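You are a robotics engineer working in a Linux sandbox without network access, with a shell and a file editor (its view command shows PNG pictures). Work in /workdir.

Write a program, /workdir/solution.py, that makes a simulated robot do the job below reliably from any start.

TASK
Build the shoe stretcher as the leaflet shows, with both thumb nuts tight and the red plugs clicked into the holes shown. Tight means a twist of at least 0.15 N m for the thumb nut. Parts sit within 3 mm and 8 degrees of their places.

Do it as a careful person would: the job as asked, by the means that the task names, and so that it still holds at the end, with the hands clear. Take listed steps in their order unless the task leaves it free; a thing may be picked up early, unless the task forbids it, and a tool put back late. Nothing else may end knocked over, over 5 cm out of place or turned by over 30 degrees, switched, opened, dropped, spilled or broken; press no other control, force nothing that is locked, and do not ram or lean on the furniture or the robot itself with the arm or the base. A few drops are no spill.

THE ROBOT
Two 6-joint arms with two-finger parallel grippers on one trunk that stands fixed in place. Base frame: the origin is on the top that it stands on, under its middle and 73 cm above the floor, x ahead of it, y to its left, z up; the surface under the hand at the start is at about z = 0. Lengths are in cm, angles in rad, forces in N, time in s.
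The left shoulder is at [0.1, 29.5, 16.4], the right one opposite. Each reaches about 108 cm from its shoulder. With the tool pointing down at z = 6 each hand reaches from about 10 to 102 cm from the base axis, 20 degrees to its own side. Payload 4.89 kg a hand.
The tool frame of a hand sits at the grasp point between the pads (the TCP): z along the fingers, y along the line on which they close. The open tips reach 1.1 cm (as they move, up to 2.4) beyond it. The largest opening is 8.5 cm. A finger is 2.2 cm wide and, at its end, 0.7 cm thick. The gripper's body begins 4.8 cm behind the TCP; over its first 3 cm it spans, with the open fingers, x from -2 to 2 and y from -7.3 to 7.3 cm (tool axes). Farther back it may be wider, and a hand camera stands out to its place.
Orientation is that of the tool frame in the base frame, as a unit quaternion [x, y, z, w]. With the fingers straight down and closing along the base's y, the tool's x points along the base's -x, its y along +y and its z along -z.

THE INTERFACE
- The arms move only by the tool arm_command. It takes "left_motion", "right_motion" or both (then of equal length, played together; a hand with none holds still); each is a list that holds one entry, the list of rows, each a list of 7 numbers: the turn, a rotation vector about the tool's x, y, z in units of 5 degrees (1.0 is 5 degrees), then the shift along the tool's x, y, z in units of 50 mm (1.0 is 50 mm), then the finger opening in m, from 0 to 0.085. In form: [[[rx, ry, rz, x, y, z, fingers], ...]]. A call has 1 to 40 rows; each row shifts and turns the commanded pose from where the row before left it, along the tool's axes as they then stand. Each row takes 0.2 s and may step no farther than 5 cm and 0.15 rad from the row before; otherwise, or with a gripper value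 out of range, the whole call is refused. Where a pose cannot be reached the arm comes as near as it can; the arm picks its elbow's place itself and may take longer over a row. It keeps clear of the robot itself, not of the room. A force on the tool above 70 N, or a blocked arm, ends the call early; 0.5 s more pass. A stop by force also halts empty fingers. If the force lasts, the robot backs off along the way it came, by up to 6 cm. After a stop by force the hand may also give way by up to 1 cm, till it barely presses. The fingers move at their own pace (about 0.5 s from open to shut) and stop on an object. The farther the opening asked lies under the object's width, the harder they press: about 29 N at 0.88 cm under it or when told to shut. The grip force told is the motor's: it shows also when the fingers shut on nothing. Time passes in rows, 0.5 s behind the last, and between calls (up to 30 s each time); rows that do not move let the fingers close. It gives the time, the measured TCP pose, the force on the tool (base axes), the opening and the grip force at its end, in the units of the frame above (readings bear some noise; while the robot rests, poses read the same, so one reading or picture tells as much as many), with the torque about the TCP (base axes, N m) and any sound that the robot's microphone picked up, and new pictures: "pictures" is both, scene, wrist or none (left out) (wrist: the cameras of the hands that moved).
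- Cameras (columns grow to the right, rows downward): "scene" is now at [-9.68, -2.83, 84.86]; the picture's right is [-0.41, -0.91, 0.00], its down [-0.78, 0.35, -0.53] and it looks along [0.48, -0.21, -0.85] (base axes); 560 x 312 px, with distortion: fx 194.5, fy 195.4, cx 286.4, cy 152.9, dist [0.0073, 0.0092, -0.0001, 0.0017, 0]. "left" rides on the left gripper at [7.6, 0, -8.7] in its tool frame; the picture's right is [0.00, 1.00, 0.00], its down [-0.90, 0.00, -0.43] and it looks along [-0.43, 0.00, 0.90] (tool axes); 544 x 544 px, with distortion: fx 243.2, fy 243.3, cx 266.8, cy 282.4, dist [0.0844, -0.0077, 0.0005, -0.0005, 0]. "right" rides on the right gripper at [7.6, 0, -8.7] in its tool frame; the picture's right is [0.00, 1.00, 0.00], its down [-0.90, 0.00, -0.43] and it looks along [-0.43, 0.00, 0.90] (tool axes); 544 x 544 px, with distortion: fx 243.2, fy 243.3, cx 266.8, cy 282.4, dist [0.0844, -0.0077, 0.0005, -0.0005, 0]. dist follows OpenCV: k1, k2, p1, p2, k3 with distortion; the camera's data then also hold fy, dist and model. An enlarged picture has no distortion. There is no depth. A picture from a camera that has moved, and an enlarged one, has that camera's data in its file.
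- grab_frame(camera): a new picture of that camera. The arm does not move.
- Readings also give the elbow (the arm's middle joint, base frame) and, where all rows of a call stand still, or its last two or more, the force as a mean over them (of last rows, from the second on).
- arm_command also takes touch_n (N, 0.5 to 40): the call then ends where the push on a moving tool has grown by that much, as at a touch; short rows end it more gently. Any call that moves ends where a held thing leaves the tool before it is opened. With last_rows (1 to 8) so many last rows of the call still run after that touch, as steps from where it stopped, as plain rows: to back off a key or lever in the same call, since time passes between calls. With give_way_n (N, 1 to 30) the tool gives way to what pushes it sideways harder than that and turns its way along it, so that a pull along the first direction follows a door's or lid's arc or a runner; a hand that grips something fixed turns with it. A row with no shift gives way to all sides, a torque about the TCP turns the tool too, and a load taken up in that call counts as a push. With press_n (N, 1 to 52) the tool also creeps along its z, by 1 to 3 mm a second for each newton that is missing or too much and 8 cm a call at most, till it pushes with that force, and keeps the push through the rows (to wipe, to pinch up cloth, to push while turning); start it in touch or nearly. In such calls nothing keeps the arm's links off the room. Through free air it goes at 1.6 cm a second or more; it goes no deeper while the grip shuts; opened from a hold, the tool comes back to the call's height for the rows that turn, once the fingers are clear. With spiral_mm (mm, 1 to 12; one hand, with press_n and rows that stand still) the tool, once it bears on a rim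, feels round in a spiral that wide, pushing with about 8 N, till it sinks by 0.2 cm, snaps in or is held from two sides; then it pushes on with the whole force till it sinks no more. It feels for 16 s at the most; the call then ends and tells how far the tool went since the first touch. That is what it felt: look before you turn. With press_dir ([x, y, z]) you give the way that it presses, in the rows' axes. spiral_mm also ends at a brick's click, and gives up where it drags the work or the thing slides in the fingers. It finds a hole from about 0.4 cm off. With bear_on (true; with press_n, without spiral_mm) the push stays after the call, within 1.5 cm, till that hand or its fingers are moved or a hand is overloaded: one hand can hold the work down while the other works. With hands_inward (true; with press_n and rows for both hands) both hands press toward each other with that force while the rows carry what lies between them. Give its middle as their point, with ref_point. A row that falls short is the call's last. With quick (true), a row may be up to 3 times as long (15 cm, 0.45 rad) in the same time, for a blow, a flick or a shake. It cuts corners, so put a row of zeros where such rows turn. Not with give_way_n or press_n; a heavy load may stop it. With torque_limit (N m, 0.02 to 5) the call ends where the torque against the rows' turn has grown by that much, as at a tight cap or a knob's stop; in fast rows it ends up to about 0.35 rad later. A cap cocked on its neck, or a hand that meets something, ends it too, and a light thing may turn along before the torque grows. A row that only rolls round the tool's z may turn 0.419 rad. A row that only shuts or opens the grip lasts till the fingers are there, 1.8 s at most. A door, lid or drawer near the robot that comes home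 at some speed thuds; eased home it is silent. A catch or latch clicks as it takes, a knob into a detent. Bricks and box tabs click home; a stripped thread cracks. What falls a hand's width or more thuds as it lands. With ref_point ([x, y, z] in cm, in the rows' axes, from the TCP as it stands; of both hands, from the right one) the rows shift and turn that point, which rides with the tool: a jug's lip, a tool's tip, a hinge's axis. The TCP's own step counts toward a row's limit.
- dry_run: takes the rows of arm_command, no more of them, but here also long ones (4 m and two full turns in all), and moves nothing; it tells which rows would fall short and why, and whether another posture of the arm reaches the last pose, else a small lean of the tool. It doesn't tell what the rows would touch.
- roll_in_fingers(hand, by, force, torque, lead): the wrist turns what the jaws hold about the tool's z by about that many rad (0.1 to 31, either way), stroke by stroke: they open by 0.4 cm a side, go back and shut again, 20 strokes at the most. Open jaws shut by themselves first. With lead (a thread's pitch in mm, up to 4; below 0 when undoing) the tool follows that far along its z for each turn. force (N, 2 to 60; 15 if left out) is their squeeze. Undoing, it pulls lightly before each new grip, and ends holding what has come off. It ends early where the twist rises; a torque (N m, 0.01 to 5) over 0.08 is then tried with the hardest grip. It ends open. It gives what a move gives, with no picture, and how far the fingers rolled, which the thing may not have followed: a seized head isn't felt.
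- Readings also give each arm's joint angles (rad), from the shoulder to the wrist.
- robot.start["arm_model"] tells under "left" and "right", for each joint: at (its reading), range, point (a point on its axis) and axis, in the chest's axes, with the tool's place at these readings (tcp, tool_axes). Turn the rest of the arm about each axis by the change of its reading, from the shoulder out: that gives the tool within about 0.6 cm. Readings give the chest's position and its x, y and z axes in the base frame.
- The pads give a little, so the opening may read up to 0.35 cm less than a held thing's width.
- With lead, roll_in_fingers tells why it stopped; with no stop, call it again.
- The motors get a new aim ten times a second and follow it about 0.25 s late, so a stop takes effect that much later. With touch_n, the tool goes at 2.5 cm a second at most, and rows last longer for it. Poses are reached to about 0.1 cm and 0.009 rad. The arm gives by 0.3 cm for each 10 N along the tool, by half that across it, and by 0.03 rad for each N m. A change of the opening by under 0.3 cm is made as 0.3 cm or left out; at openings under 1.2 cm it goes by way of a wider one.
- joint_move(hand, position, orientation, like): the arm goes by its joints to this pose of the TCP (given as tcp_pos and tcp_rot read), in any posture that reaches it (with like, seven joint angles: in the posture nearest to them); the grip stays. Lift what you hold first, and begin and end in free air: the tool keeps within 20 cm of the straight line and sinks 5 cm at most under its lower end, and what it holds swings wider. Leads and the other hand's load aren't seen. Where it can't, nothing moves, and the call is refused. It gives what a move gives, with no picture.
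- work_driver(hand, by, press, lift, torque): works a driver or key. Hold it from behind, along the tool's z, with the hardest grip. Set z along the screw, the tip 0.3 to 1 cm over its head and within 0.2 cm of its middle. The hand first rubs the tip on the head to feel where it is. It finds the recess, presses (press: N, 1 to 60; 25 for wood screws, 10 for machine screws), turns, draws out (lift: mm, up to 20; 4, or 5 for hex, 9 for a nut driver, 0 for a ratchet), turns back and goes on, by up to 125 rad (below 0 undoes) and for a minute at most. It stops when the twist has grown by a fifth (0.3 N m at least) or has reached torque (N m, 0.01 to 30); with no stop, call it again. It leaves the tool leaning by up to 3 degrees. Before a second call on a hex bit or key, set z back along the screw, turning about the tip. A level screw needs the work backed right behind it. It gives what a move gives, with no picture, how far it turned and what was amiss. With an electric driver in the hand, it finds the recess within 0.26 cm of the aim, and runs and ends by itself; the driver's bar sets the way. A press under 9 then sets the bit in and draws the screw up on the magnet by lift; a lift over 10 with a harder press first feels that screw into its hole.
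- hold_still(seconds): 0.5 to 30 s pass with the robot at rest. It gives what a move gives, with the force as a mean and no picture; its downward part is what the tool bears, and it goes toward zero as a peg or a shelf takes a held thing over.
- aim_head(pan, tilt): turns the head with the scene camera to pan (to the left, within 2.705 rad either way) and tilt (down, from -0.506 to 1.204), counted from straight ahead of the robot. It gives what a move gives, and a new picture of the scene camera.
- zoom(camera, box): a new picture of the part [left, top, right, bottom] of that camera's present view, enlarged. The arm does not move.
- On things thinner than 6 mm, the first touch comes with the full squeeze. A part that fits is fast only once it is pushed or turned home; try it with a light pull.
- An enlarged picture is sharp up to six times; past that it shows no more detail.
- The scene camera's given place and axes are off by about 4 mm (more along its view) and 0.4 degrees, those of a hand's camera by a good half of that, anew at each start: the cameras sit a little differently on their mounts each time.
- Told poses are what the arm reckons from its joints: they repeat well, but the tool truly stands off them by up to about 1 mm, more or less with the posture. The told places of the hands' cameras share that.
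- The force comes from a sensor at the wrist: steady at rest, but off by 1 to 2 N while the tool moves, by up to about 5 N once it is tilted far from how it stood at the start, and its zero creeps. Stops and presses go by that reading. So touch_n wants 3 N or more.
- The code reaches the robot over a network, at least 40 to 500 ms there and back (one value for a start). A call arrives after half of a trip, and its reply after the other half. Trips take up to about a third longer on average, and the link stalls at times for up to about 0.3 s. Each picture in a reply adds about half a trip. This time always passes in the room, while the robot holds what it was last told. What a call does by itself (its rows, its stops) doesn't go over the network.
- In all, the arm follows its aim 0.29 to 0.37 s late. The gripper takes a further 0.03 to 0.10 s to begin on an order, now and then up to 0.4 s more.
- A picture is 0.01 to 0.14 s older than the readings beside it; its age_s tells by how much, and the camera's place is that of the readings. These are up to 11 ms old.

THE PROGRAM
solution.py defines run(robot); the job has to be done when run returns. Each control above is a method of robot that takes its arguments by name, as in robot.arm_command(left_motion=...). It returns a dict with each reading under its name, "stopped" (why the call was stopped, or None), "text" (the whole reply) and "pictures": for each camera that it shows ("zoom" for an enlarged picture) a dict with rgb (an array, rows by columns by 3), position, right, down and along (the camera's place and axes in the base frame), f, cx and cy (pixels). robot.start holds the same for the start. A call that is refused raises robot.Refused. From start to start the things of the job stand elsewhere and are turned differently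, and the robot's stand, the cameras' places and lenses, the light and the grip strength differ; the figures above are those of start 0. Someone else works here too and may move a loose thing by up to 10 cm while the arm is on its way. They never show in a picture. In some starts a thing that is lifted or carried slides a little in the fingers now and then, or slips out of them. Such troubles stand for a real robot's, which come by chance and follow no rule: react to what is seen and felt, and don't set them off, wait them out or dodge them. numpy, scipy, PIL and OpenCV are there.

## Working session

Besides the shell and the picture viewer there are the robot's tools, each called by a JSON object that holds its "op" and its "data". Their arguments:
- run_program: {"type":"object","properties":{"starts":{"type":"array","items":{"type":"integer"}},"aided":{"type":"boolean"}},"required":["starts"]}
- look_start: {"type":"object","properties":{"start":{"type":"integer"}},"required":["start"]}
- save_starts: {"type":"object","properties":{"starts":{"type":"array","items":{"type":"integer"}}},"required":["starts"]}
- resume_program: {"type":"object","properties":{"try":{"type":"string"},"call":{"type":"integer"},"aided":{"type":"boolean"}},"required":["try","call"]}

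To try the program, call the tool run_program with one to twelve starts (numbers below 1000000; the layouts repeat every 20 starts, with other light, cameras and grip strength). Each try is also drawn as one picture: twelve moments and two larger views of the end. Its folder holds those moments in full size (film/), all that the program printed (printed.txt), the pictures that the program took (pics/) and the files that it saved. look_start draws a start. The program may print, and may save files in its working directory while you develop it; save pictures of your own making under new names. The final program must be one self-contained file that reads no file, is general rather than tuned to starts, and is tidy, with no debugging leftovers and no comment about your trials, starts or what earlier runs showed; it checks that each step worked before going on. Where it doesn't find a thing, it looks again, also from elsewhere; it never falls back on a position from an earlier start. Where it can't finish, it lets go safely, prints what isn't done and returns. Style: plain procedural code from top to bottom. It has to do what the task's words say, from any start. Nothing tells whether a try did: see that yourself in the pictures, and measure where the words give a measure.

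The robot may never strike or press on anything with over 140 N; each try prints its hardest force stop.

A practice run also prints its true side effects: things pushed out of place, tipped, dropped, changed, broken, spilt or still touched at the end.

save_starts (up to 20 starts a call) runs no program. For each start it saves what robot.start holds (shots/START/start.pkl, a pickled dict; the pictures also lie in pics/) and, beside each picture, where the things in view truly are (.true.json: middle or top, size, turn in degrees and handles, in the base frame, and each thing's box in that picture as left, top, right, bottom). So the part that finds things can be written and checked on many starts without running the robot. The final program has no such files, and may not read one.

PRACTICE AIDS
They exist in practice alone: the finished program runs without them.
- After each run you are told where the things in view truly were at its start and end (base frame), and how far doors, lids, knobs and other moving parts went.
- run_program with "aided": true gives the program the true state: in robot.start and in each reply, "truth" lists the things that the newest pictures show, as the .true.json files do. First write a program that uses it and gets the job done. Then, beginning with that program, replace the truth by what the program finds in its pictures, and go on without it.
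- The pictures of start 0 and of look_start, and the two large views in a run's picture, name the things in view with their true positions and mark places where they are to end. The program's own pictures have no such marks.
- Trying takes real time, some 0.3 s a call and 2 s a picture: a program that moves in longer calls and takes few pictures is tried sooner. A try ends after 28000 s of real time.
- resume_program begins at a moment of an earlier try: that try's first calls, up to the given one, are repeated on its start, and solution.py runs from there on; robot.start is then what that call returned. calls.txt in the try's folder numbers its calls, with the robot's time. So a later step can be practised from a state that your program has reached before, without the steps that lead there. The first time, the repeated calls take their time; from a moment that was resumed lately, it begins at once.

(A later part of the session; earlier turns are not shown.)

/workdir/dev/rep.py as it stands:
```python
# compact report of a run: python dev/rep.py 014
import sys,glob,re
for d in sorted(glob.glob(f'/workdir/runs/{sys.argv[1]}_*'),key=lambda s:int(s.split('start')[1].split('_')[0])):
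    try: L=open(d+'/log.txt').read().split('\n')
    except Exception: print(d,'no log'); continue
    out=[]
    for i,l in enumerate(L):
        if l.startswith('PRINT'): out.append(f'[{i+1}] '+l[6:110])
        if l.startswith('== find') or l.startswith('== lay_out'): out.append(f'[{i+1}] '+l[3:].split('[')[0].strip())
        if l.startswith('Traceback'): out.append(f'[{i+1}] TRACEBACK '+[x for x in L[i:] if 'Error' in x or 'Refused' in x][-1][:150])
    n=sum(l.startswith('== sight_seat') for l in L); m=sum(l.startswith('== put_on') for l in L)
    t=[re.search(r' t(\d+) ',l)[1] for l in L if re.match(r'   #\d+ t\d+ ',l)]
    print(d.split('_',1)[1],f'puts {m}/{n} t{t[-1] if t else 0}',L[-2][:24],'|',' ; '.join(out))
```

{"op": "run_program", "data": {"starts": [700,701,702,703,704,705,706,707,708,709,710,711], "aided": true}}

```text
start 700: the program ran to its end; ended at 1440 s after 883 calls; force stops 0; side effects: none; picture: runs/034_start700/film.png
truly, at the start (base frame, cm): stretcher spindle middle [26.6, -12.7, 4.0], turned -176.0 degrees; left wooden toe half middle [29.8, 15.9, 3.1], turned -86.0 degrees; right wooden toe half middle [20.2, -22.7, 3.1], turned 169.0 degrees; brass hinge plate middle [42.5, -3.0, 1.9], turned -90.0 degrees; wooden heel block middle [45.3, -14.3, 3.1], turned 77.0 degrees; thumb nut middle [35.0, 0.1, 1.7], turned -29.0 degrees; thumb nut middle [37.4, 18.6, 1.7], turned 167.0 degrees; red bunion plug middle [40.5, -34.4, 3.0], turned -90.0 degrees; red bunion plug middle [40.5, -39.0, 3.0], turned -90.0 degrees; red bunion plug middle [40.5, -43.6, 3.0], turned -90.0 degrees; stretcher leaflet middle [60.9, -19.4, 13.3], turned -91.0 degrees; drilled plug block middle [40.5, -39.0, 1.9], turned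 -90.0 degrees; blue work board middle [34.5, -13.0, 0.9], turned -90.0 degrees
truly, at the end (base frame, cm): stretcher spindle middle [27.9, -5.5, 4.0], turned -67.0 degrees; left wooden toe half middle [34.2, -13.9, 3.5], turned -66.0 degrees; right wooden toe half middle [29.7, -15.9, 3.5], turned -68.0 degrees; brass hinge plate middle [29.6, -9.7, 5.8], turned -67.0 degrees; wooden heel block middle [26.0, -1.0, 3.5], turned -67.0 degrees; thumb nut middle [27.7, -10.4, 7.2], turned -60.0 degrees; thumb nut middle [31.6, -8.8, 7.2], turned 166.0 degrees; red bunion plug middle [35.5, -19.0, 4.2], turned 136.0 degrees; red bunion plug middle [31.0, -18.2, 4.2], turned -35.0 degrees; red bunion plug middle [34.4, -13.9, 4.2], turned 53.0 degrees
fit_half: the left half is not in the fingers
fit_nut: the nut 2 is not in the fingers
fit_heel: the heel is not in the fingers
fit_plug: the plug 3 is not in the fingers
The stretcher is built.

start 701: the program ran to its end; ended at 1132 s after 664 calls; force stops 0; side effects: none; picture: runs/034_start701/film.png
truly, at the start (base frame, cm): stretcher spindle middle [21.6, 5.7, 4.0], turned -116.0 degrees; left wooden toe half middle [27.8, 33.0, 3.1], turned -85.0 degrees; right wooden toe half middle [25.7, -16.8, 3.1], turned -7.0 degrees; brass hinge plate middle [40.7, 14.3, 1.9], turned -89.0 degrees; wooden heel block middle [41.7, 4.8, 3.1], turned 104.0 degrees; thumb nut middle [37.8, 21.0, 1.7], turned -22.0 degrees; thumb nut middle [42.9, 32.8, 1.7], turned 161.0 degrees; red bunion plug middle [39.0, -17.2, 3.0], turned -89.0 degrees; red bunion plug middle [39.1, -21.8, 3.0], turned -89.0 degrees; red bunion plug middle [39.1, -26.4, 3.0], turned -89.0 degrees; stretcher leaflet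 middle [61.1, 1.9, 13.3], turned -89.0 degrees; drilled plug block middle [39.1, -21.8, 1.9], turned -89.0 degrees; blue work board middle [32.8, 4.2, 0.9], turned -89.0 degrees
truly, at the end (base frame, cm): stretcher spindle middle [29.8, 6.1, 4.0], turned -89.0 degrees; left wooden toe half middle [32.6, -4.1, 3.5], turned -87.0 degrees; right wooden toe half middle [27.7, -4.4, 3.5], turned -89.0 degrees; brass hinge plate middle [30.0, 1.6, 5.8], turned -88.0 degrees; wooden heel block middle [29.7, 11.0, 3.5], turned -88.0 degrees; thumb nut middle [27.8, 1.5, 7.2], turned -6.0 degrees; thumb nut middle [32.0, 1.6, 7.2], turned 142.0 degrees; red bunion plug middle [28.1, -6.9, 4.2], turned -90.0 degrees; red bunion plug middle [31.9, -9.3, 4.2], turned -58.0 degrees; red bunion plug middle [32.8, -4.1, 4.2], turned 4.0 degrees
fit_nut: the nut 1 has moved
fit_nut: the nut 2 is not in the fingers
fit_heel: the heel is not in the fingers
The stretcher is built.

start 702: the program ran to its end; ended at 927 s after 573 calls; force stops 0; side effects: none; picture: runs/034_start702/film.png
truly, at the start (base frame, cm): stretcher spindle middle [18.3, -11.7, 4.0], turned 135.0 degrees; left wooden toe half middle [24.8, 15.9, 3.1], turned -86.0 degrees; right wooden toe half middle [22.2, -35.1, 3.1], turned -141.0 degrees; brass hinge plate middle [37.5, -3.0, 1.9], turned -90.0 degrees; wooden heel block middle [35.3, -20.1, 3.1], turned -5.0 degrees; thumb nut middle [34.2, 2.1, 1.7], turned -69.0 degrees; thumb nut middle [15.0, 14.4, 1.7], turned -25.0 degrees; red bunion plug middle [35.5, -34.4, 3.0], turned -90.0 degrees; red bunion plug middle [35.5, -39.0, 3.0], turned -90.0 degrees; red bunion plug middle [35.5, -43.6, 3.0], turned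 -90.0 degrees; stretcher leaflet middle [55.8, -14.7, 13.3], turned -90.0 degrees; blue work board middle [29.5, -13.0, 0.9], turned -90.0 degrees; drilled plug block middle [35.5, -39.0, 1.9], turned -90.0 degrees
truly, at the end (base frame, cm): stretcher spindle middle [23.9, -7.3, 4.0], turned -84.0 degrees; left wooden toe half middle [27.5, -17.3, 3.5], turned -83.0 degrees; right wooden toe half middle [22.6, -17.8, 3.5], turned -84.0 degrees; brass hinge plate middle [24.4, -11.9, 5.8], turned -83.0 degrees; wooden heel block middle [23.4, -2.5, 3.5], turned -84.0 degrees; thumb nut middle [22.3, -12.0, 7.2], turned -57.0 degrees; thumb nut middle [26.5, -11.6, 7.2], turned -41.0 degrees; red bunion plug middle [23.2, -20.4, 4.2], turned -56.0 degrees; red bunion plug middle [27.2, -22.5, 4.2], turned -52.0 degrees; red bunion plug middle [27.7, -17.3, 4.2], turned 65.0 degrees
lay_spindle: the spindle is not in the fingers
fit_plate: the plate is not in the fingers
fit_plug: the plug 1 is not in the fingers
fit_plug: the plug 3 is not in the fingers
The stretcher is built.

start 703: the program ran to its end; ended at 1311 s after 677 calls; force stops 0; side effects: none; picture: runs/034_start703/film.png
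truly, at the start (base frame, cm): stretcher spindle middle [20.4, -2.4, 4.0], turned 138.0 degrees; left wooden toe half middle [29.8, 25.9, 3.1], turned -86.0 degrees; right wooden toe half middle [27.0, -20.1, 3.1], turned 171.0 degrees; brass hinge plate middle [42.5, 7.0, 1.9], turned -90.0 degrees; wooden heel block middle [45.3, -0.3, 3.1], turned -11.0 degrees; thumb nut middle [32.4, 13.0, 1.7], turned -70.0 degrees; thumb nut middle [37.2, 19.7, 1.7], turned -157.0 degrees; red bunion plug middle [40.5, -24.4, 3.0], turned -90.0 degrees; red bunion plug middle [40.5, -29.0, 3.0], turned -90.0 degrees; red bunion plug middle [40.5, -33.6, 3.0], turned -90.0 degrees; stretcher leaflet middle [61.1, 6.7, 13.3], turned -90.0 degrees; drilled plug block middle [40.5, -29.0, 1.9], turned -90.0 degrees; blue work board middle [34.5, -3.0, 0.9], turned -90.0 degrees
truly, at the end (base frame, cm): stretcher spindle middle [26.4, 2.0, 4.0], turned -85.0 degrees; left wooden toe half middle [29.8, -8.0, 3.5], turned -84.0 degrees; right wooden toe half middle [24.8, -8.4, 3.5], turned -86.0 degrees; brass hinge plate middle [26.8, -2.5, 5.8], turned -85.0 degrees; wooden heel block middle [26.1, 6.9, 3.5], turned -86.0 degrees; thumb nut middle [24.7, -2.6, 7.2], turned -65.0 degrees; thumb nut middle [28.9, -2.3, 7.2], turned -165.0 degrees; red bunion plug middle [29.3, -13.2, 4.2], turned -55.0 degrees; red bunion plug middle [25.4, -11.0, 4.2], turned 68.0 degrees; red bunion plug middle [29.9, -8.0, 4.2], turned 6.0 degrees
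fit_plate: the plate is not in the fingers
fit_plug: the plug 2 is not in the fingers
fit_plug: the right arm falls short
The stretcher is built.

start 704: the program ran to its end; ended at 7300 s after 3591 calls; force stops 0; side effects: stretcher heel on the floor; picture: runs/034_start704/film.png
truly, at the start (base frame, cm): stretcher spindle middle [29.0, -5.5, 4.0], turned -90.0 degrees; left wooden toe half middle [29.8, 20.9, 3.1], turned -86.0 degrees; right wooden toe half middle [31.2, -45.7, 3.1], turned -66.0 degrees; brass hinge plate middle [42.5, 2.0, 1.9], turned -90.0 degrees; wooden heel block middle [43.4, -14.6, 3.1], turned -63.0 degrees; thumb nut middle [35.1, -5.2, 1.7], turned -165.0 degrees; thumb nut middle [36.2, 26.4, 1.7], turned -54.0 degrees; red bunion plug middle [40.5, -29.4, 3.0], turned -90.0 degrees; red bunion plug middle [40.5, -34.0, 3.0], turned -90.0 degrees; red bunion plug middle [40.5, -38.6, 3.0], turned -90.0 degrees; stretcher leaflet middle [60.5, -8.0, 13.3], turned -90.0 degrees; drilled plug block middle [40.5, -34.0, 1.9], turned -90.0 degrees; blue work board middle [34.5, -8.0, 0.9], turned -90.0 degrees
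truly, at the end (base frame, cm): stretcher spindle middle [26.9, -6.9, 4.0], turned -73.0 degrees; left wooden toe half middle [32.3, -16.0, 3.5], turned -73.0 degrees; right wooden toe half middle [27.6, -17.5, 3.5], turned -73.0 degrees; brass hinge plate middle [28.3, -11.1, 5.8], turned -74.0 degrees; wooden heel block middle [-36.5, -25.4, -70.9], turned 9.0 degrees; thumb nut middle [26.2, -11.8, 7.2], turned -112.0 degrees; thumb nut middle [30.3, -10.6, 7.2], turned -125.0 degrees; red bunion plug middle [32.9, -21.2, 4.2], turned 91.0 degrees; red bunion plug middle [28.7, -19.9, 4.2], turned -44.0 degrees; red bunion plug middle [32.5, -16.0, 4.2], turned -134.0 degrees
fit_nut: the nut 2 has moved
fit_heel: the heel is not in the fingers
fit_heel: the heel is nowhere to be seen
fit_heel: the heel is nowhere to be seen
fit_heel: the heel is nowhere to be seen
fit_heel: the heel is nowhere to be seen
fit_heel: the heel is nowhere to be seen
fit_heel: the heel is nowhere to be seen
GAVE UP fit_heel
fit_plug: the plug 3 is not in the fingers
The stretcher is built.

start 705: the program ran to its end; ended at 1125 s after 745 calls; force stops 0; side effects: none; picture: runs/034_start705/film.png
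truly, at the start (base frame, cm): stretcher spindle middle [26.7, -5.1, 4.0], turned -93.0 degrees; left wooden toe half middle [28.9, 21.2, 3.1], turned -89.0 degrees; right wooden toe half middle [26.1, -28.5, 3.1], turned -81.0 degrees; brass hinge plate middle [40.6, 1.7, 1.9], turned -93.0 degrees; wooden heel block middle [41.6, -16.7, 3.1], turned -63.0 degrees; thumb nut middle [36.6, -6.0, 1.7], turned 90.0 degrees; thumb nut middle [34.0, 24.1, 1.7], turned 85.0 degrees; red bunion plug middle [37.0, -29.5, 3.0], turned -93.0 degrees; red bunion plug middle [36.8, -34.1, 3.0], turned -93.0 degrees; red bunion plug middle [36.5, -38.7, 3.0], turned -93.0 degrees; stretcher leaflet middle [61.4, -6.9, 13.3], turned -91.0 degrees; drilled plug block middle [36.8, -34.1, 1.9], turned -93.0 degrees; blue work board middle [32.1, -7.9, 0.9], turned -93.0 degrees
truly, at the end (base frame, cm): stretcher spindle middle [30.5, 0.2, 4.0], turned -106.0 degrees; left wooden toe half middle [30.2, -10.4, 3.5], turned -105.0 degrees; right wooden toe half middle [25.4, -9.1, 3.5], turned -105.0 degrees; brass hinge plate middle [29.3, -4.2, 5.8], turned -105.0 degrees; wooden heel block middle [31.9, 4.9, 3.5], turned -106.0 degrees; thumb nut middle [27.3, -3.6, 7.2], turned 173.0 degrees; thumb nut middle [31.3, -4.7, 7.2], turned 41.0 degrees; red bunion plug middle [27.9, -15.0, 4.2], turned -78.0 degrees; red bunion plug middle [25.1, -11.7, 4.2], turned -49.0 degrees; red bunion plug middle [30.3, -10.4, 4.2], turned 11.0 degrees
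fit_half: the left half is not in the fingers
fit_half: the right half is not in the fingers
fit_nut: the nut 2 is not in the fingers
The stretcher is built.

start 706: the program ran to its end; ended at 4613 s after 2201 calls; force stops 0; side effects: none; picture: runs/034_start706/film.png
truly, at the start (base frame, cm): stretcher spindle middle [23.6, 4.9, 4.0], turned -89.0 degrees; left wooden toe half middle [24.2, 31.3, 3.1], turned -85.0 degrees; right wooden toe half middle [20.9, -19.8, 3.1], turned 78.0 degrees; brass hinge plate middle [37.0, 12.6, 1.9], turned -89.0 degrees; wooden heel block middle [39.8, 4.6, 3.1], turned -73.0 degrees; thumb nut middle [33.8, 7.0, 1.7], turned 128.0 degrees; thumb nut middle [31.9, 26.3, 1.7], turned -4.0 degrees; red bunion plug middle [35.3, -18.9, 3.0], turned -89.0 degrees; red bunion plug middle [35.3, -23.5, 3.0], turned -89.0 degrees; red bunion plug middle [35.4, -28.1, 3.0], turned -89.0 degrees; stretcher leaflet middle [55.5, 2.0, 13.3], turned -90.0 degrees; drilled plug block middle [35.3, -23.5, 1.9], turned -89.0 degrees
truly, at the end (base frame, cm): stretcher spindle middle [26.0, 4.0, 4.0], turned -72.0 degrees; left wooden toe half middle [31.6, -5.0, 3.5], turned -71.0 degrees; right wooden toe half middle [26.9, -6.6, 3.5], turned -72.0 degrees; brass hinge plate middle [27.4, -0.3, 5.8], turned -71.0 degrees; wooden heel block middle [44.4, 18.8, 3.2], turned -92.0 degrees; thumb nut middle [25.4, -1.0, 7.2], turned 147.0 degrees; thumb nut middle [29.4, 0.3, 7.2], turned -73.0 degrees; red bunion plug middle [31.7, -5.0, 4.2], turned -176.0 degrees; red bunion plug middle [28.0, -9.0, 4.2], turned -43.0 degrees; red bunion plug middle [32.4, -10.1, 4.2], turned -70.0 degrees
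lay_spindle: the spindle is not in the fingers
fit_heel: the heel is not in the fingers
fit_heel: the heel is nowhere to be seen
fit_heel: the heel is not in the fingers
fit_heel: the heel is not in the fingers
fit_heel: the heel is not in the fingers
fit_heel: the heel is nowhere to be seen
fit_heel: the heel is nowhere to be seen
GAVE UP fit_heel
fit_plug: the plug 1 is not in the fingers
The stretcher is built.

start 707: the program ran to its end; ended at 1212 s after 924 calls; force stops 0; side effects: stretcher plug0 on the floor; picture: runs/034_start707/film.png
truly, at the start (base frame, cm): stretcher spindle middle [27.5, -8.7, 4.0], turned -109.0 degrees; left wooden toe half middle [29.8, 20.9, 3.1], turned -86.0 degrees; right wooden toe half middle [28.8, -38.8, 3.1], turned -145.0 degrees; brass hinge plate middle [42.5, 2.0, 1.9], turned -90.0 degrees; wooden heel block middle [41.6, -5.8, 3.1], turned 151.0 degrees; thumb nut middle [38.6, 9.2, 1.7], turned -136.0 degrees; thumb nut middle [45.8, 16.5, 1.7], turned 17.0 degrees; red bunion plug middle [40.5, -29.4, 3.0], turned -90.0 degrees; red bunion plug middle [40.5, -34.0, 3.0], turned -90.0 degrees; red bunion plug middle [40.5, -38.6, 3.0], turned -90.0 degrees; stretcher leaflet middle [61.0, -3.9, 13.3], turned -91.0 degrees; drilled plug block middle [40.5, -34.0, 1.9], turned -90.0 degrees; blue work board middle [34.5, -8.0, 0.9], turned -90.0 degrees
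truly, at the end (base frame, cm): stretcher spindle middle [30.5, -2.5, 4.0], turned -93.0 degrees; left wooden toe half middle [32.5, -12.8, 3.5], turned -92.0 degrees; right wooden toe half middle [27.6, -12.6, 3.5], turned -93.0 degrees; brass hinge plate middle [30.3, -7.0, 5.8], turned -93.0 degrees; wooden heel block middle [30.8, 2.4, 3.5], turned -93.0 degrees; thumb nut middle [28.2, -6.8, 7.2], turned -142.0 degrees; thumb nut middle [32.4, -7.0, 7.2], turned -15.0 degrees; red bunion plug middle [1.3, -28.1, -72.1], turned -110.0 degrees; red bunion plug middle [31.4, -17.9, 4.2], turned -63.0 degrees; red bunion plug middle [32.7, -12.8, 4.2], turned 28.0 degrees
fit_half: the left half has moved
fit_heel: the heel is not in the fingers
fit_plug: the plug 2 is not in the fingers
fit_plug: the plug 2 is nowhere to be seen
fit_plug: the plug 2 is nowhere to be seen
fit_plug: the plug 2 is nowhere to be seen
fit_plug: the plug 2 is nowhere to be seen
fit_plug: the plug 2 is nowhere to be seen
fit_plug: the plug 2 is nowhere to be seen
GAVE UP fit_plug plug 2 -1 1
The stretcher is built.

start 708: the program ran to its end; ended at 1290 s after 747 calls; force stops 0; side effects: none; picture: runs/034_start708/film.png
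truly, at the start (base frame, cm): stretcher spindle middle [29.0, -0.5, 4.0], turned -90.0 degrees; left wooden toe half middle [29.8, 25.9, 3.1], turned -86.0 degrees; right wooden toe half middle [24.4, -26.8, 3.1], turned -105.0 degrees; brass hinge plate middle [42.5, 7.0, 1.9], turned -90.0 degrees; wooden heel block middle [41.0, -1.8, 3.1], turned -18.0 degrees; thumb nut middle [37.2, 16.6, 1.7], turned -124.0 degrees; thumb nut middle [45.3, 30.0, 1.7], turned 101.0 degrees; red bunion plug middle [40.5, -24.4, 3.0], turned -90.0 degrees; red bunion plug middle [40.5, -29.0, 3.0], turned -90.0 degrees; red bunion plug middle [40.5, -33.6, 3.0], turned -90.0 degrees; stretcher leaflet middle [61.6, -5.2, 13.3], turned -89.0 degrees; drilled plug block middle [40.5, -29.0, 1.9], turned -90.0 degrees; blue work board middle [34.5, -3.0, 0.9], turned -90.0 degrees
truly, at the end (base frame, cm): stretcher spindle middle [30.3, 2.0, 4.0], turned -92.0 degrees; left wooden toe half middle [32.5, -8.3, 3.5], turned -92.0 degrees; right wooden toe half middle [27.7, -8.2, 3.5], turned -92.0 degrees; brass hinge plate middle [30.2, -2.5, 5.8], turned -91.0 degrees; wooden heel block middle [30.5, 6.9, 3.5], turned -92.0 degrees; thumb nut middle [28.1, -2.5, 7.2], turned -131.0 degrees; thumb nut middle [32.3, -2.6, 7.2], turned -40.0 degrees; red bunion plug middle [31.4, -13.4, 4.2], turned -62.0 degrees; red bunion plug middle [28.0, -10.8, 4.2], turned -62.0 degrees; red bunion plug middle [32.7, -8.3, 4.2], turned 0.0 degrees
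fit_nut: the nut 1 is not in the fingers
fit_heel: the heel is not in the fingers
The stretcher is built.

start 709: the program ran to its end; ended at 1395 s after 824 calls; force stops 0; side effects: none; picture: runs/034_start709/film.png
truly, at the start (base frame, cm): stretcher spindle middle [20.0, 0.7, 4.0], turned 144.0 degrees; left wooden toe half middle [29.0, 26.4, 3.1], turned -87.0 degrees; right wooden toe half middle [17.4, -15.9, 3.1], turned -177.0 degrees; brass hinge plate middle [41.2, 7.2, 1.9], turned -91.0 degrees; wooden heel block middle [41.7, -2.7, 3.1], turned -151.0 degrees; thumb nut middle [39.4, 17.3, 1.7], turned -91.0 degrees; thumb nut middle [45.0, 23.4, 1.7], turned 119.0 degrees; red bunion plug middle [38.3, -24.1, 3.0], turned -91.0 degrees; red bunion plug middle [38.2, -28.7, 3.0], turned -91.0 degrees; red bunion plug middle [38.1, -33.3, 3.0], turned -91.0 degrees; stretcher leaflet middle [60.5, -3.0, 13.3], turned -90.0 degrees; drilled plug block middle [38.2, -28.7, 1.9], turned -91.0 degrees
truly, at the end (base frame, cm): stretcher spindle middle [30.5, 0.8, 4.0], turned -83.0 degrees; left wooden toe half middle [34.2, -9.1, 3.5], turned -82.0 degrees; right wooden toe half middle [29.3, -9.7, 3.5], turned -84.0 degrees; brass hinge plate middle [31.0, -3.7, 5.8], turned -83.0 degrees; wooden heel block middle [29.9, 5.6, 3.5], turned -83.0 degrees; thumb nut middle [28.9, -3.9, 7.2], turned -91.0 degrees; thumb nut middle [33.1, -3.4, 7.2], turned 58.0 degrees; red bunion plug middle [29.9, -12.3, 4.2], turned -55.0 degrees; red bunion plug middle [34.0, -14.3, 4.2], turned -55.0 degrees; red bunion plug middle [34.4, -9.1, 4.2], turned 177.0 degrees
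fit_half: the left half has moved
fit_plate: the plate is not in the fingers
fit_heel: the heel is not in the fingers
fit_plug: the plug 1 is not in the fingers
The stretcher is built.

start 710: the program ran to its end; ended at 6983 s after 2655 calls; force stops 0; side effects: none; picture: runs/034_start710/film.png
truly, at the start (base frame, cm): stretcher spindle middle [26.6, -0.6, 4.0], turned 25.0 degrees; left wooden toe half middle [29.8, 35.9, 3.1], turned -86.0 degrees; right wooden toe half middle [29.3, -23.7, 3.1], turned -113.0 degrees; brass hinge plate middle [42.5, 17.0, 1.9], turned -90.0 degrees; wooden heel block middle [45.5, -1.0, 3.1], turned -123.0 degrees; thumb nut middle [30.8, 14.8, 1.7], turned 123.0 degrees; thumb nut middle [22.8, 23.9, 1.7], turned -34.0 degrees; red bunion plug middle [40.5, -14.4, 3.0], turned -90.0 degrees; red bunion plug middle [40.5, -19.0, 3.0], turned -90.0 degrees; red bunion plug middle [40.5, -23.6, 3.0], turned -90.0 degrees; stretcher leaflet middle [61.7, 5.2, 13.3], turned -90.0 degrees; drilled plug block middle [40.5, -19.0, 1.9], turned -90.0 degrees; blue work board middle [34.5, 7.0, 0.9], turned -90.0 degrees
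truly, at the end (base frame, cm): stretcher spindle middle [26.0, 3.0, 4.0], turned -83.0 degrees; left wooden toe half middle [29.7, -6.9, 3.5], turned -83.0 degrees; right wooden toe half middle [13.2, -12.7, 1.4], turned -75.0 degrees; brass hinge plate middle [42.5, 17.0, 1.9], turned -90.0 degrees; wooden heel block middle [45.5, -1.0, 3.1], turned -123.0 degrees; thumb nut middle [30.8, 14.8, 1.7], turned 123.0 degrees; thumb nut middle [22.8, 23.9, 1.7], turned -34.0 degrees; red bunion plug middle [40.5, -14.4, 3.0], turned -90.0 degrees; red bunion plug middle [40.5, -19.0, 3.0], turned -90.0 degrees; red bunion plug middle [40.5, -23.6, 3.0], turned -90.0 degrees
lay_spindle: the spindle is not in the fingers
fit_half: the right half is not in the fingers
fit_half: neither hand can get at the right half
fit_half: neither hand can get at the right half
fit_half: neither hand can get at the right half
fit_half: neither hand can get at the right half
fit_half: the right half is not in the fingers
fit_half: neither hand can get at the right half
GAVE UP fit_half right half -1
Stopped, as end. Not fitted: right half, plate, nut 1, nut 2, heel, plug 1, plug 2, plug 3.

start 711: the program ran to its end; ended at 1857 s after 1208 calls; force stops 0; side effects: none; picture: runs/034_start711/film.png
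truly, at the start (base frame, cm): stretcher spindle middle [28.6, 1.5, 4.0], turned -90.0 degrees; left wooden toe half middle [29.2, 27.9, 3.1], turned -86.0 degrees; right wooden toe half middle [26.8, -28.6, 3.1], turned -60.0 degrees; brass hinge plate middle [42.0, 9.1, 1.9], turned -90.0 degrees; wooden heel block middle [39.9, -2.3, 3.1], turned -33.0 degrees; thumb nut middle [35.5, 12.6, 1.7], turned -3.0 degrees; thumb nut middle [19.4, 28.2, 1.7], turned -118.0 degrees; red bunion plug middle [40.3, -22.3, 3.0], turned -90.0 degrees; red bunion plug middle [40.3, -26.9, 3.0], turned -90.0 degrees; red bunion plug middle [40.3, -31.5, 3.0], turned -90.0 degrees; stretcher leaflet middle [60.5, -3.0, 13.3], turned -90.0 degrees; blue work board middle [34.1, -1.0, 0.9], turned -90.0 degrees; drilled plug block middle [40.3, -26.9, 1.9], turned -90.0 degrees
truly, at the end (base frame, cm): stretcher spindle middle [28.0, 1.3, 4.0], turned -88.0 degrees; left wooden toe half middle [30.9, -8.8, 3.5], turned -87.0 degrees; right wooden toe half middle [25.9, -9.1, 3.5], turned -89.0 degrees; brass hinge plate middle [28.2, -3.2, 5.8], turned -87.0 degrees; wooden heel block middle [27.9, 6.2, 3.5], turned -88.0 degrees; thumb nut middle [30.3, -3.1, 7.2], turned -126.0 degrees; thumb nut middle [26.1, -3.3, 7.2], turned -109.0 degrees; red bunion plug middle [31.0, -8.8, 4.2], turned 0.0 degrees; red bunion plug middle [30.2, -14.0, 4.2], turned 13.0 degrees; red bunion plug middle [26.3, -11.7, 4.2], turned 161.0 degrees
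fit_nut: the nut 1 is not in the fingers
fit_heel: the heel is not in the fingers
fit_plug: the plug 2 is not in the fingers
fit_plug: the plug 2 does not come to lie well
fit_plug: the plug 3 is not in the fingers
The stretcher is built.
```

```bash
cd /workdir; python dev/rep.py 034 | cut -c1-420; grep -l "leant on" runs/034_*/log.txt; f=runs/034_start710/log.txt; n=$(grep -n "FORCED DROP right half" $f | cut -d: -f1); tail -n +$n $f | grep -v "^   #\|search v" | cut -c1-200 | head -50
```

```text
start700 puts 13/13 t1439 END [1606s] 883 calls 23 | [166] FORCED DROP left half ; [168] fit_half: the left half is not in the fingers ; [171] find left half ; [305] FORCED MISS plate ; [382] FORCED DROP nut 2 ; [384] fit_nut: the nut 2 is not in the fingers ; [387] find nut 2 ; [459] FORCED DROP heel ; [461] fit_heel: the heel is not in the fingers ; [464] find heel ; [490] lay_out heel False ; [541] find heel ; [56
start701 puts 11/12 t1132 END [1218s] 664 calls 17 | [293] fit_nut: the nut 1 has moved ; [297] find nut 1 ; [367] FORCED DROP nut 2 ; [370] fit_nut: the nut 2 is not in the fingers ; [373] find nut 2 ; [442] FORCED DROP heel ; [445] fit_heel: the heel is not in the fingers ; [448] find heel ; [474] lay_out heel False ; [525] find heel ; [548] lay_out heel True ; [616] find heel ; [695] FORCED MISS plug 1 ; [740] FOR
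start702 puts 12/12 t927 END [1076s] 573 calls 10 | [130] FORCED DROP spindle ; [132] lay_spindle: the spindle is not in the fingers ; [136] find spindle ; [294] FORCED DROP plate ; [297] fit_plate: the plate is not in the fingers ; [300] find plate ; [423] FORCED MISS nut 2 ; [498] FORCED DROP plug 1 ; [500] fit_plug: the plug 1 is not in the fingers ; [503] find plug 1 ; [589] FORCED MISS plug 2 ; [629] FORCED DROP
start703 puts 12/12 t1311 END [1332s] 677 calls 14 | [256] FORCED DROP plate ; [258] fit_plate: the plate is not in the fingers ; [261] find plate ; [342] FORCED MISS nut 1 ; [421] FORCED MISS heel ; [464] FORCED MISS plug 1 ; [505] FORCED DROP plug 2 ; [507] fit_plug: the plug 2 is not in the fingers ; [511] find plug 2 ; [594] fit_plug: the right arm falls short ; [606] find plug 2 ; [637] lay_out plug 2 False ; [6
start704 puts 10/10 t7300 END [11035s] 3591 calls  | [238] FORCED MISS plate ; [279] FORCED MISS nut 1 ; [296] find spindle ; [326] fit_nut: the nut 2 has moved ; [330] find nut 2 ; [372] FORCED MISS nut 2 ; [409] FORCED DROP heel ; [412] fit_heel: the heel is not in the fingers ; [416] find heel ; [896] fit_heel: the heel is nowhere to be seen ; [899] find heel ; [1395] fit_heel: the heel is nowhere to be seen ; [13
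start705 puts 12/12 t1125 END [1227s] 745 calls 20 | [162] FORCED DROP left half ; [164] fit_half: the left half is not in the fingers ; [167] find left half ; [252] FORCED DROP right half ; [254] fit_half: the right half is not in the fingers ; [257] find right half ; [412] FORCED DROP nut 2 ; [415] fit_nut: the nut 2 is not in the fingers ; [418] find nut 2 ; [444] lay_out nut 2 False ; [497] find nut 2 ; [521] lay
start706 puts 11/11 t4613 END [8919s] 2201 calls 9 | [131] FORCED DROP spindle ; [133] lay_spindle: the spindle is not in the fingers ; [137] find spindle ; [302] FORCED MISS plate ; [343] FORCED MISS nut 1 ; [359] find spindle ; [437] FORCED DROP heel ; [439] fit_heel: the heel is not in the fingers ; [442] find heel ; [716] fit_heel: the heel is nowhere to be seen ; [719] find heel ; [984] lay_out heel False ; [102
start707 puts 10/10 t1212 END [1418s] 924 calls 20 | [152] fit_half: the left half has moved ; [156] find left half ; [367] FORCED MISS nut 2 ; [402] FORCED DROP heel ; [404] fit_heel: the heel is not in the fingers ; [407] find heel ; [526] FORCED DROP plug 2 ; [528] fit_plug: the plug 2 is not in the fingers ; [531] find plug 2 ; [578] fit_plug: the plug 2 is nowhere to be seen ; [581] find plug 2 ; [628] fit_plug:
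start708 puts 11/11 t1290 END [1983s] 747 calls 18 | [294] FORCED DROP nut 1 ; [297] fit_nut: the nut 1 is not in the fingers ; [300] find nut 1 ; [328] lay_out nut 1 False ; [379] find nut 1 ; [401] lay_out nut 1 True ; [470] find nut 1 ; [495] lay_out nut 1 True ; [532] find nut 1 ; [610] FORCED MISS nut 2 ; [650] FORCED DROP heel ; [652] fit_heel: the heel is not in the fingers ; [655] find heel ; [826] FORCED MIS
start709 puts 12/12 t1395 END [1540s] 824 calls 25 | [153] fit_half: the left half has moved ; [157] find left half ; [287] FORCED DROP plate ; [289] fit_plate: the plate is not in the fingers ; [292] find plate ; [324] lay_out plate False ; [385] find plate ; [531] FORCED DROP heel ; [533] fit_heel: the heel is not in the fingers ; [536] find heel ; [611] FORCED DROP plug 1 ; [613] fit_plug: the plug 1 is not in the
start710 puts 2/2 t6983 END [13018s] 2655 calls  | [138] FORCED DROP spindle ; [140] lay_spindle: the spindle is not in the fingers ; [144] find spindle ; [251] FORCED DROP right half ; [254] fit_half: the right half is not in the fingers ; [257] find right half ; [528] lay_out right half False ; [547] fit_half: neither hand can get at the right half ; [550] find right half ; [812] lay_out right half False ; [831] fi
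start711 puts 13/14 t1857 END [1975s] 1208 calls 4 | [284] FORCED DROP nut 1 ; [287] fit_nut: the nut 1 is not in the fingers ; [290] find nut 1 ; [382] FORCED MISS nut 2 ; [416] FORCED DROP heel ; [418] fit_heel: the heel is not in the fingers ; [421] find heel ; [544] FORCED DROP plug 2 ; [546] fit_plug: the plug 2 is not in the fingers ; [549] find plug 2 ; [575] lay_out plug 2 False ; [626] find plug 2 ; [650] la
PRINT FORCED DROP right half
      > heard: thud
PRINT fit_half: the right half is not in the fingers
== clear_hands [358s]
== fit_half right half -1 [358s]
== find right half [358s]
  jdg058 v[56] spindle q 0.63 [26.69 -1.34  1.  ] yaw -82.7 lean [ 0.1 -0. ] | moved [-0.1   0.03  0.  ] [ 0.   0.1 -0.2] | true-fit [-0.12 -0.12  0.04] yaw -83.0 tilt 0
  jdg059 v[58] spindle q 0.62 [26.74 -1.28  0.99] yaw -82.7 lean [0.4 0.1] | moved [-0.06  0.06 -0.01] [-0.   0.4  0. ] | true-fit [-0.17 -0.17  0.03] yaw -83.0 tilt 0
  best060 v[55, 57] right half q 0.30 [ 20.36 -12.16   1.92] yaw 86.2 lean [ -0.1 -73.5] | moved [ 0. -0. -0.] [-0. -0. -0.] | true-fit [-5.61 -6.02 -2.66] yaw -75.0 tilt 171
  best061 v[59, 60, 61] right half q 0.30 [ 18.5  -14.11   1.27] yaw 89.9 lean [-0.2  9.9] FLIP | moved [0. 0. 0.] [-0. -0.  0.] | true-fit [-4.61 -4.28  2.16] yaw -75.0 tilt 171
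  best062 v[59, 60, 61] right half q 0.33 [ 19.39 -14.93   2.43] yaw 89.9 lean [ 0.1 64.7] FLIP | moved [-0.  0.  0.] [-0.  0. -0.] | true-fit [-4.16 -3.48 -0.44] yaw -75.0 tilt 171
  best063 v[62, 63, 64] right half q 0.29 [ 19.38 -21.47   2.42] yaw 89.9 lean [ 0.  63.8] FLIP | moved [0. 0. 0.] [ 0.  0. -0.] | true-fit [-4.15  3.07 -0.4 ] yaw -75.0 tilt 171
  best064 v[62, 63, 64] right half q 0.25 [19.28 -9.33  2.17] yaw -94.8 lean [-2.1 56.2] FLIP | moved [0. 0. 0.] [ 0. -0.  0.] | true-fit [-4.05  2.35 -0.34] yaw -75.0 tilt 171
  jdg065 v[66] spindle q 0.61 [26.7  -1.35  0.99] yaw -82.6 lean [0.3 0.2] | moved [ 0.04 -0.05 -0.01] [-0.2  0.4  0.1] | true-fit [-0.14 -0.1   0.03] yaw -83.0 tilt 0
  best066 v[65, 67] right half q 0.38 [ 19.78 -14.76   7.66] yaw 93.4 lean [-18.5  10.5] FLIP | moved [ 0. -0.  0.] [-0. -0.  0.] | true-fit [-5.54 -2.68 -2.6 ] yaw -75.0 tilt 171
  best067 v[68, 69, 70] right half q 0.27 [ 17.95 -18.09   2.74] yaw 89.8 lean [-1.4  2.3] FLIP | moved [ 0.  0. -0.] [-0.  0. -0.] | true-fit [-4.33 -0.26  0.88] yaw -75.0 tilt 171
  best068 v[68, 69, 70] right half q 0.33 [ 19.54 -18.88   2.68] yaw 89.9 lean [-0.2 69.6] FLIP | moved [ 0.  0. -0.] [-0. -0. -0.] | true-fit [-4.26  0.48 -0.8 ] yaw -75.0 tilt 171
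  best069 v[71, 72, 73] right half q 0.20 [16.84 -5.18  4.98] yaw -85.8 lean [-6.3 76.4] FLIP | moved [ 0. -0.  0.] [-0. -0.  0.] | true-fit [-2.11 -1.66 -2.97] yaw -75.0 tilt 171
  best070 v[71, 72, 73] right half q 0.28 [ 19.33 -21.5    2.3 ] yaw 90.0 lean [ 0.2 61. ] FLIP | moved [-0. -0.  0.] [-0. -0.  0.] | true-fit [-4.13  3.09 -0.2 ] yaw -75.0 tilt 171
  jdg071 v[75] spindle q 0.65 [26.67 -1.29  0.99] yaw -82.7 lean [0.2 0.1] | moved [-0.08 -0.03 -0.01] [-0.   0.2 -0. ] | true-fit [-0.11 -0.17  0.04] yaw -83.0 tilt 0
  jdg072 v[77] spindle q 0.62 [26.71 -1.26  0.99] yaw -82.7 lean [0.4 0.1] | moved [-0.03  0.04 -0.01] [-0.   0.4 -0. ] | true-fit [-0.14 -0.18  0.03] yaw -83.0 tilt 0
  best073 v[74, 76] right half q 0.37 [49.12 22.22  0.96] yaw -88.5 lean [ 0.1 71.1] | moved [0. 0. 0.] [-0.  0. -0.] | true-fit [-37.94 -29.21  -0.1 ] yaw -75.0 tilt 171
  best074 v[78, 79, 80] right half q 0.38 [49.7  19.8  -0.32] yaw -91.5 lean [ 1.1 81. ] | moved [-0. -0.  0.] [-0. -0. -0.] | true-fit [-38.38 -26.82   0.6 ] yaw -75.0 tilt 171
  best075 v[78, 79, 80] right half q 0.38 [49.7  19.8  -0.32] yaw -91.5 lean [ 1.1 81. ] | moved [-0. -0.  0.] [-0. -0. -0.] | true-fit [-38.38 -26.82   0.6 ] yaw -75.0 tilt 171
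  best076 v[81, 82, 83] right half q 0.38 [49.39 17.19  2.34] yaw -90.1 lean [ 0.1 86.7] | moved [0. 0. 0.] [-0.  0.  0.] | true-fit [-38.25 -24.19  -1.43] yaw -75.0 tilt 171
  best077 v[81, 82, 83] right half q 0.38 [49.39 17.19  2.34] yaw -90.1 lean [ 0.1 86.7] | moved [0. 0. 0.] [-0.  0.  0.] | true-fit [-38.25 -24.19  -1.43] yaw -75.0 tilt 171
  jdg078 v[86] spindle q 0.68 [26.61 -1.45  1.  ] yaw -82.8 lean [ 0.  -0.1] | moved [ 0.16 -0.13 -0.  ] [ 0.1 -0.  -0. ] | true-fit [-0.04 -0.01  0.05] yaw -83.0 tilt 0
  best079 v[84, 85] right half q 0.32 [ 20.15 -11.8    1.83] yaw 89.3 lean [ -0.1 -78.4] | moved [0. 0. 0.] [-0. -0. -0.] | true-fit [-5.04 -6.57 -1.51] yaw -75.0 tilt 171
  best080 v[87, 88, 89] right half q 0.25 [ 17.44 -16.12   2.77] yaw 88.9 lean [-3.1 -8.8] FLIP | moved [0. 0. 0.] [-0. -0.  0.] | true-fit [-4.32 -2.16  1.05] yaw -75.0 tilt 171
  best081 v[87, 88, 89] right half q 0.27 [18.86 -7.97  2.2 ] yaw -92.9 lean [ 0.  61.7] FLIP | moved [-0.  0.  0.] [-0.  0. -0.] | true-fit [-3.69  0.97 -0.02] yaw -75.0 tilt 171
  best082 v[90, 91, 92] right half q 0.20 [12.95 -5.38  6.72] yaw -80.0 lean [ 12.  -72.5] FLIP | moved [-0.  0.  0.] [-0.  0.  0.] | true-fit [-2.83 -2.07 -5.25] yaw -75.0 tilt 171
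  best083 v[90, 91, 92] right half q 0.32 [ 17.   -16.19   4.23] yaw 90.2 lean [  0.5 -23. ] FLIP | moved [0. 0. 0.] [ 0. -0.  0.] | true-fit [-4.28 -2.23 -0.81] yaw -75.0 tilt 171
  jdg084 v[94] spindle q 0.63 [26.69 -1.25  0.99] yaw -82.7 lean [0.4 0.1] | moved [-0.19  0.11 -0.01] [0.  0.4 0. ] | true-fit [-0.12 -0.19  0.03] yaw -83.0 tilt 0
  jdg085 v[96] spindle q 0.64 [26.72 -1.22  0.99] yaw -82.9 lean [0.1 0. ] | moved [-0.05  0.04 -0.01] [-0.   0.1 -0.2] | true-fit [-0.17 -0.24  0.05] yaw -83.0 tilt 0
  best086 v[93, 95] right half q 0.45 [50.77  1.43  4.38] yaw -87.8 lean [ 0.  69.6] FLIP | moved [-0.  0.  0.] [-0. -0.  0.] | true-fit [-35.94  -8.5   -1.35] yaw -75.0 tilt 171
  best087 v[97, 98, 99] right half q 0.36 [49.75  4.2   0.24] yaw -91.1 lean [ 0.7 78. ] | moved [0. 0. 0.] [-0. -0. -0.] | true-fit [-38.42 -11.2    0.11] yaw -75.0 tilt 171
  best088 v[97, 98, 99] right half q 0.36 [49.75  4.2   0.24] yaw -91.1 lean [ 0.7 78. ] | moved [0. 0. 0.] [-0. -0. -0.] | true-fit [-38.42 -11.2    0.11] yaw -75.0 tilt 171
  best089 v[100, 101, 102] right half q 0.37 [49.5   2.84  1.09] yaw -89.9 lean [-0.  81.1] | moved [0. 0. 0.] [-0.  0. -0.] | true-fit [-38.33  -9.84  -0.32] yaw -75.0 tilt 171
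  best090 v[100, 101, 102] right half q 0.37 [49.5   2.84  1.09] yaw -89.9 lean [-0.  81.1] | moved [0. 0. 0.] [-0.  0. -0.] | true-fit [-38.33  -9.84  -0.32] yaw -75.0 tilt 171
  jdg091 v[104] spindle q 0.66 [26.51 -1.44  1.  ] yaw -82.8 lean [0.  0.4] | moved [ 0.19 -0.24 -0.  ] [-0.4  0.1  0.1] | true-fit [ 0.03 -0.02  0.05] yaw -83.0 tilt 0
  jdg092 v[106] spindle q 0.70 [26.53 -1.42  0.99] yaw -82.8 lean [0.1 0.2] | moved [-0.03  0.01 -0.01] [-0.2  0.1  0.1] | true-fit [ 0.02 -0.04  0.05] yaw -83.0 tilt 0
  best093 v[103, 105] right half q 0.43 [ 49.66 -12.31   3.53] yaw -88.2 lean [  6.4 -18.6] FLIP | moved [0. 0. 0.] [ 0. -0.  0.] | true-fit [-37.64   5.05   0.33] yaw -75.0 tilt 171
  best094 v[107, 108, 109] right half q 0.33 [ 49.56 -20.62   0.73] yaw 89.5 lean [ 0.8 79.2] | moved [0. 0. 0.] [-0. -0. -0.] | true-fit [-38.53   2.24   0.57] yaw -75.0 tilt 171
  best095 v[107, 108, 109] right half q 0.33 [ 49.56 -20.62   0.73] yaw 89.5 lean [ 0.8 79.2] | moved [0. 0. 0.] [-0. -0. -0.] | true-fit [-38.53   2.24   0.57] yaw -75.0 tilt 171
  best096 v[110, 111, 112] right half q 0.29 [ 49.42 -13.29   3.86] yaw -90.1 lean [ -0.2 -85.5] FLIP | moved [0. 0. 0.] [-0. -0.  0.] | true-fit [-38.33   6.29  -2.65] yaw -75.0 tilt 171
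  best097 v[110, 111, 112] right half q 0.31 [ 51.13 -15.76   1.41] yaw -90.1 lean [  0.  -21.2] FLIP | moved [0. 0. 0.] [ 0. -0.  0.] | true-fit [-39.01   8.76   1.83] yaw -75.0 tilt 171
  jdg098 v[114] spindle q 0.66 [26.73 -1.18  0.99] yaw -82.9 lean [ 0.3 -0.1] | moved [-0.21  0.22 -0.01] [ 0.2  0.2 -0.1] | true-fit [-0.17 -0.27  0.04] yaw -83.0 tilt 0
  best099 v[113, 115] right half q 0.37 [ 48.98 -14.23   1.65] yaw -88.1 lean [-0.4 71.7] | moved [ 0.  0. -0.] [-0. -0.  0.] | true-fit [-37.85   7.23  -0.78] yaw -75.0 tilt 171
  best100 v[116, 117, 118] right half q 0.30 [ 50.65 -14.57   1.75] yaw -90.1 lean [ -0.  -20.4] FLIP | moved [-0. -0.  0.] [ 0. -0. -0.] | true-fit [-38.51   7.57   1.49] yaw -75.0 tilt 171
  best101 v[116, 117, 118] right half q 0.32 [ 49.68 -18.95   2.42] yaw -90.2 lean [ -0.3 -89.3] FLIP | moved [ 0.  0. -0.] [-0. -0. -0.] | true-fit [-38.57  11.96  -1.35] yaw -75.0 tilt 171
```

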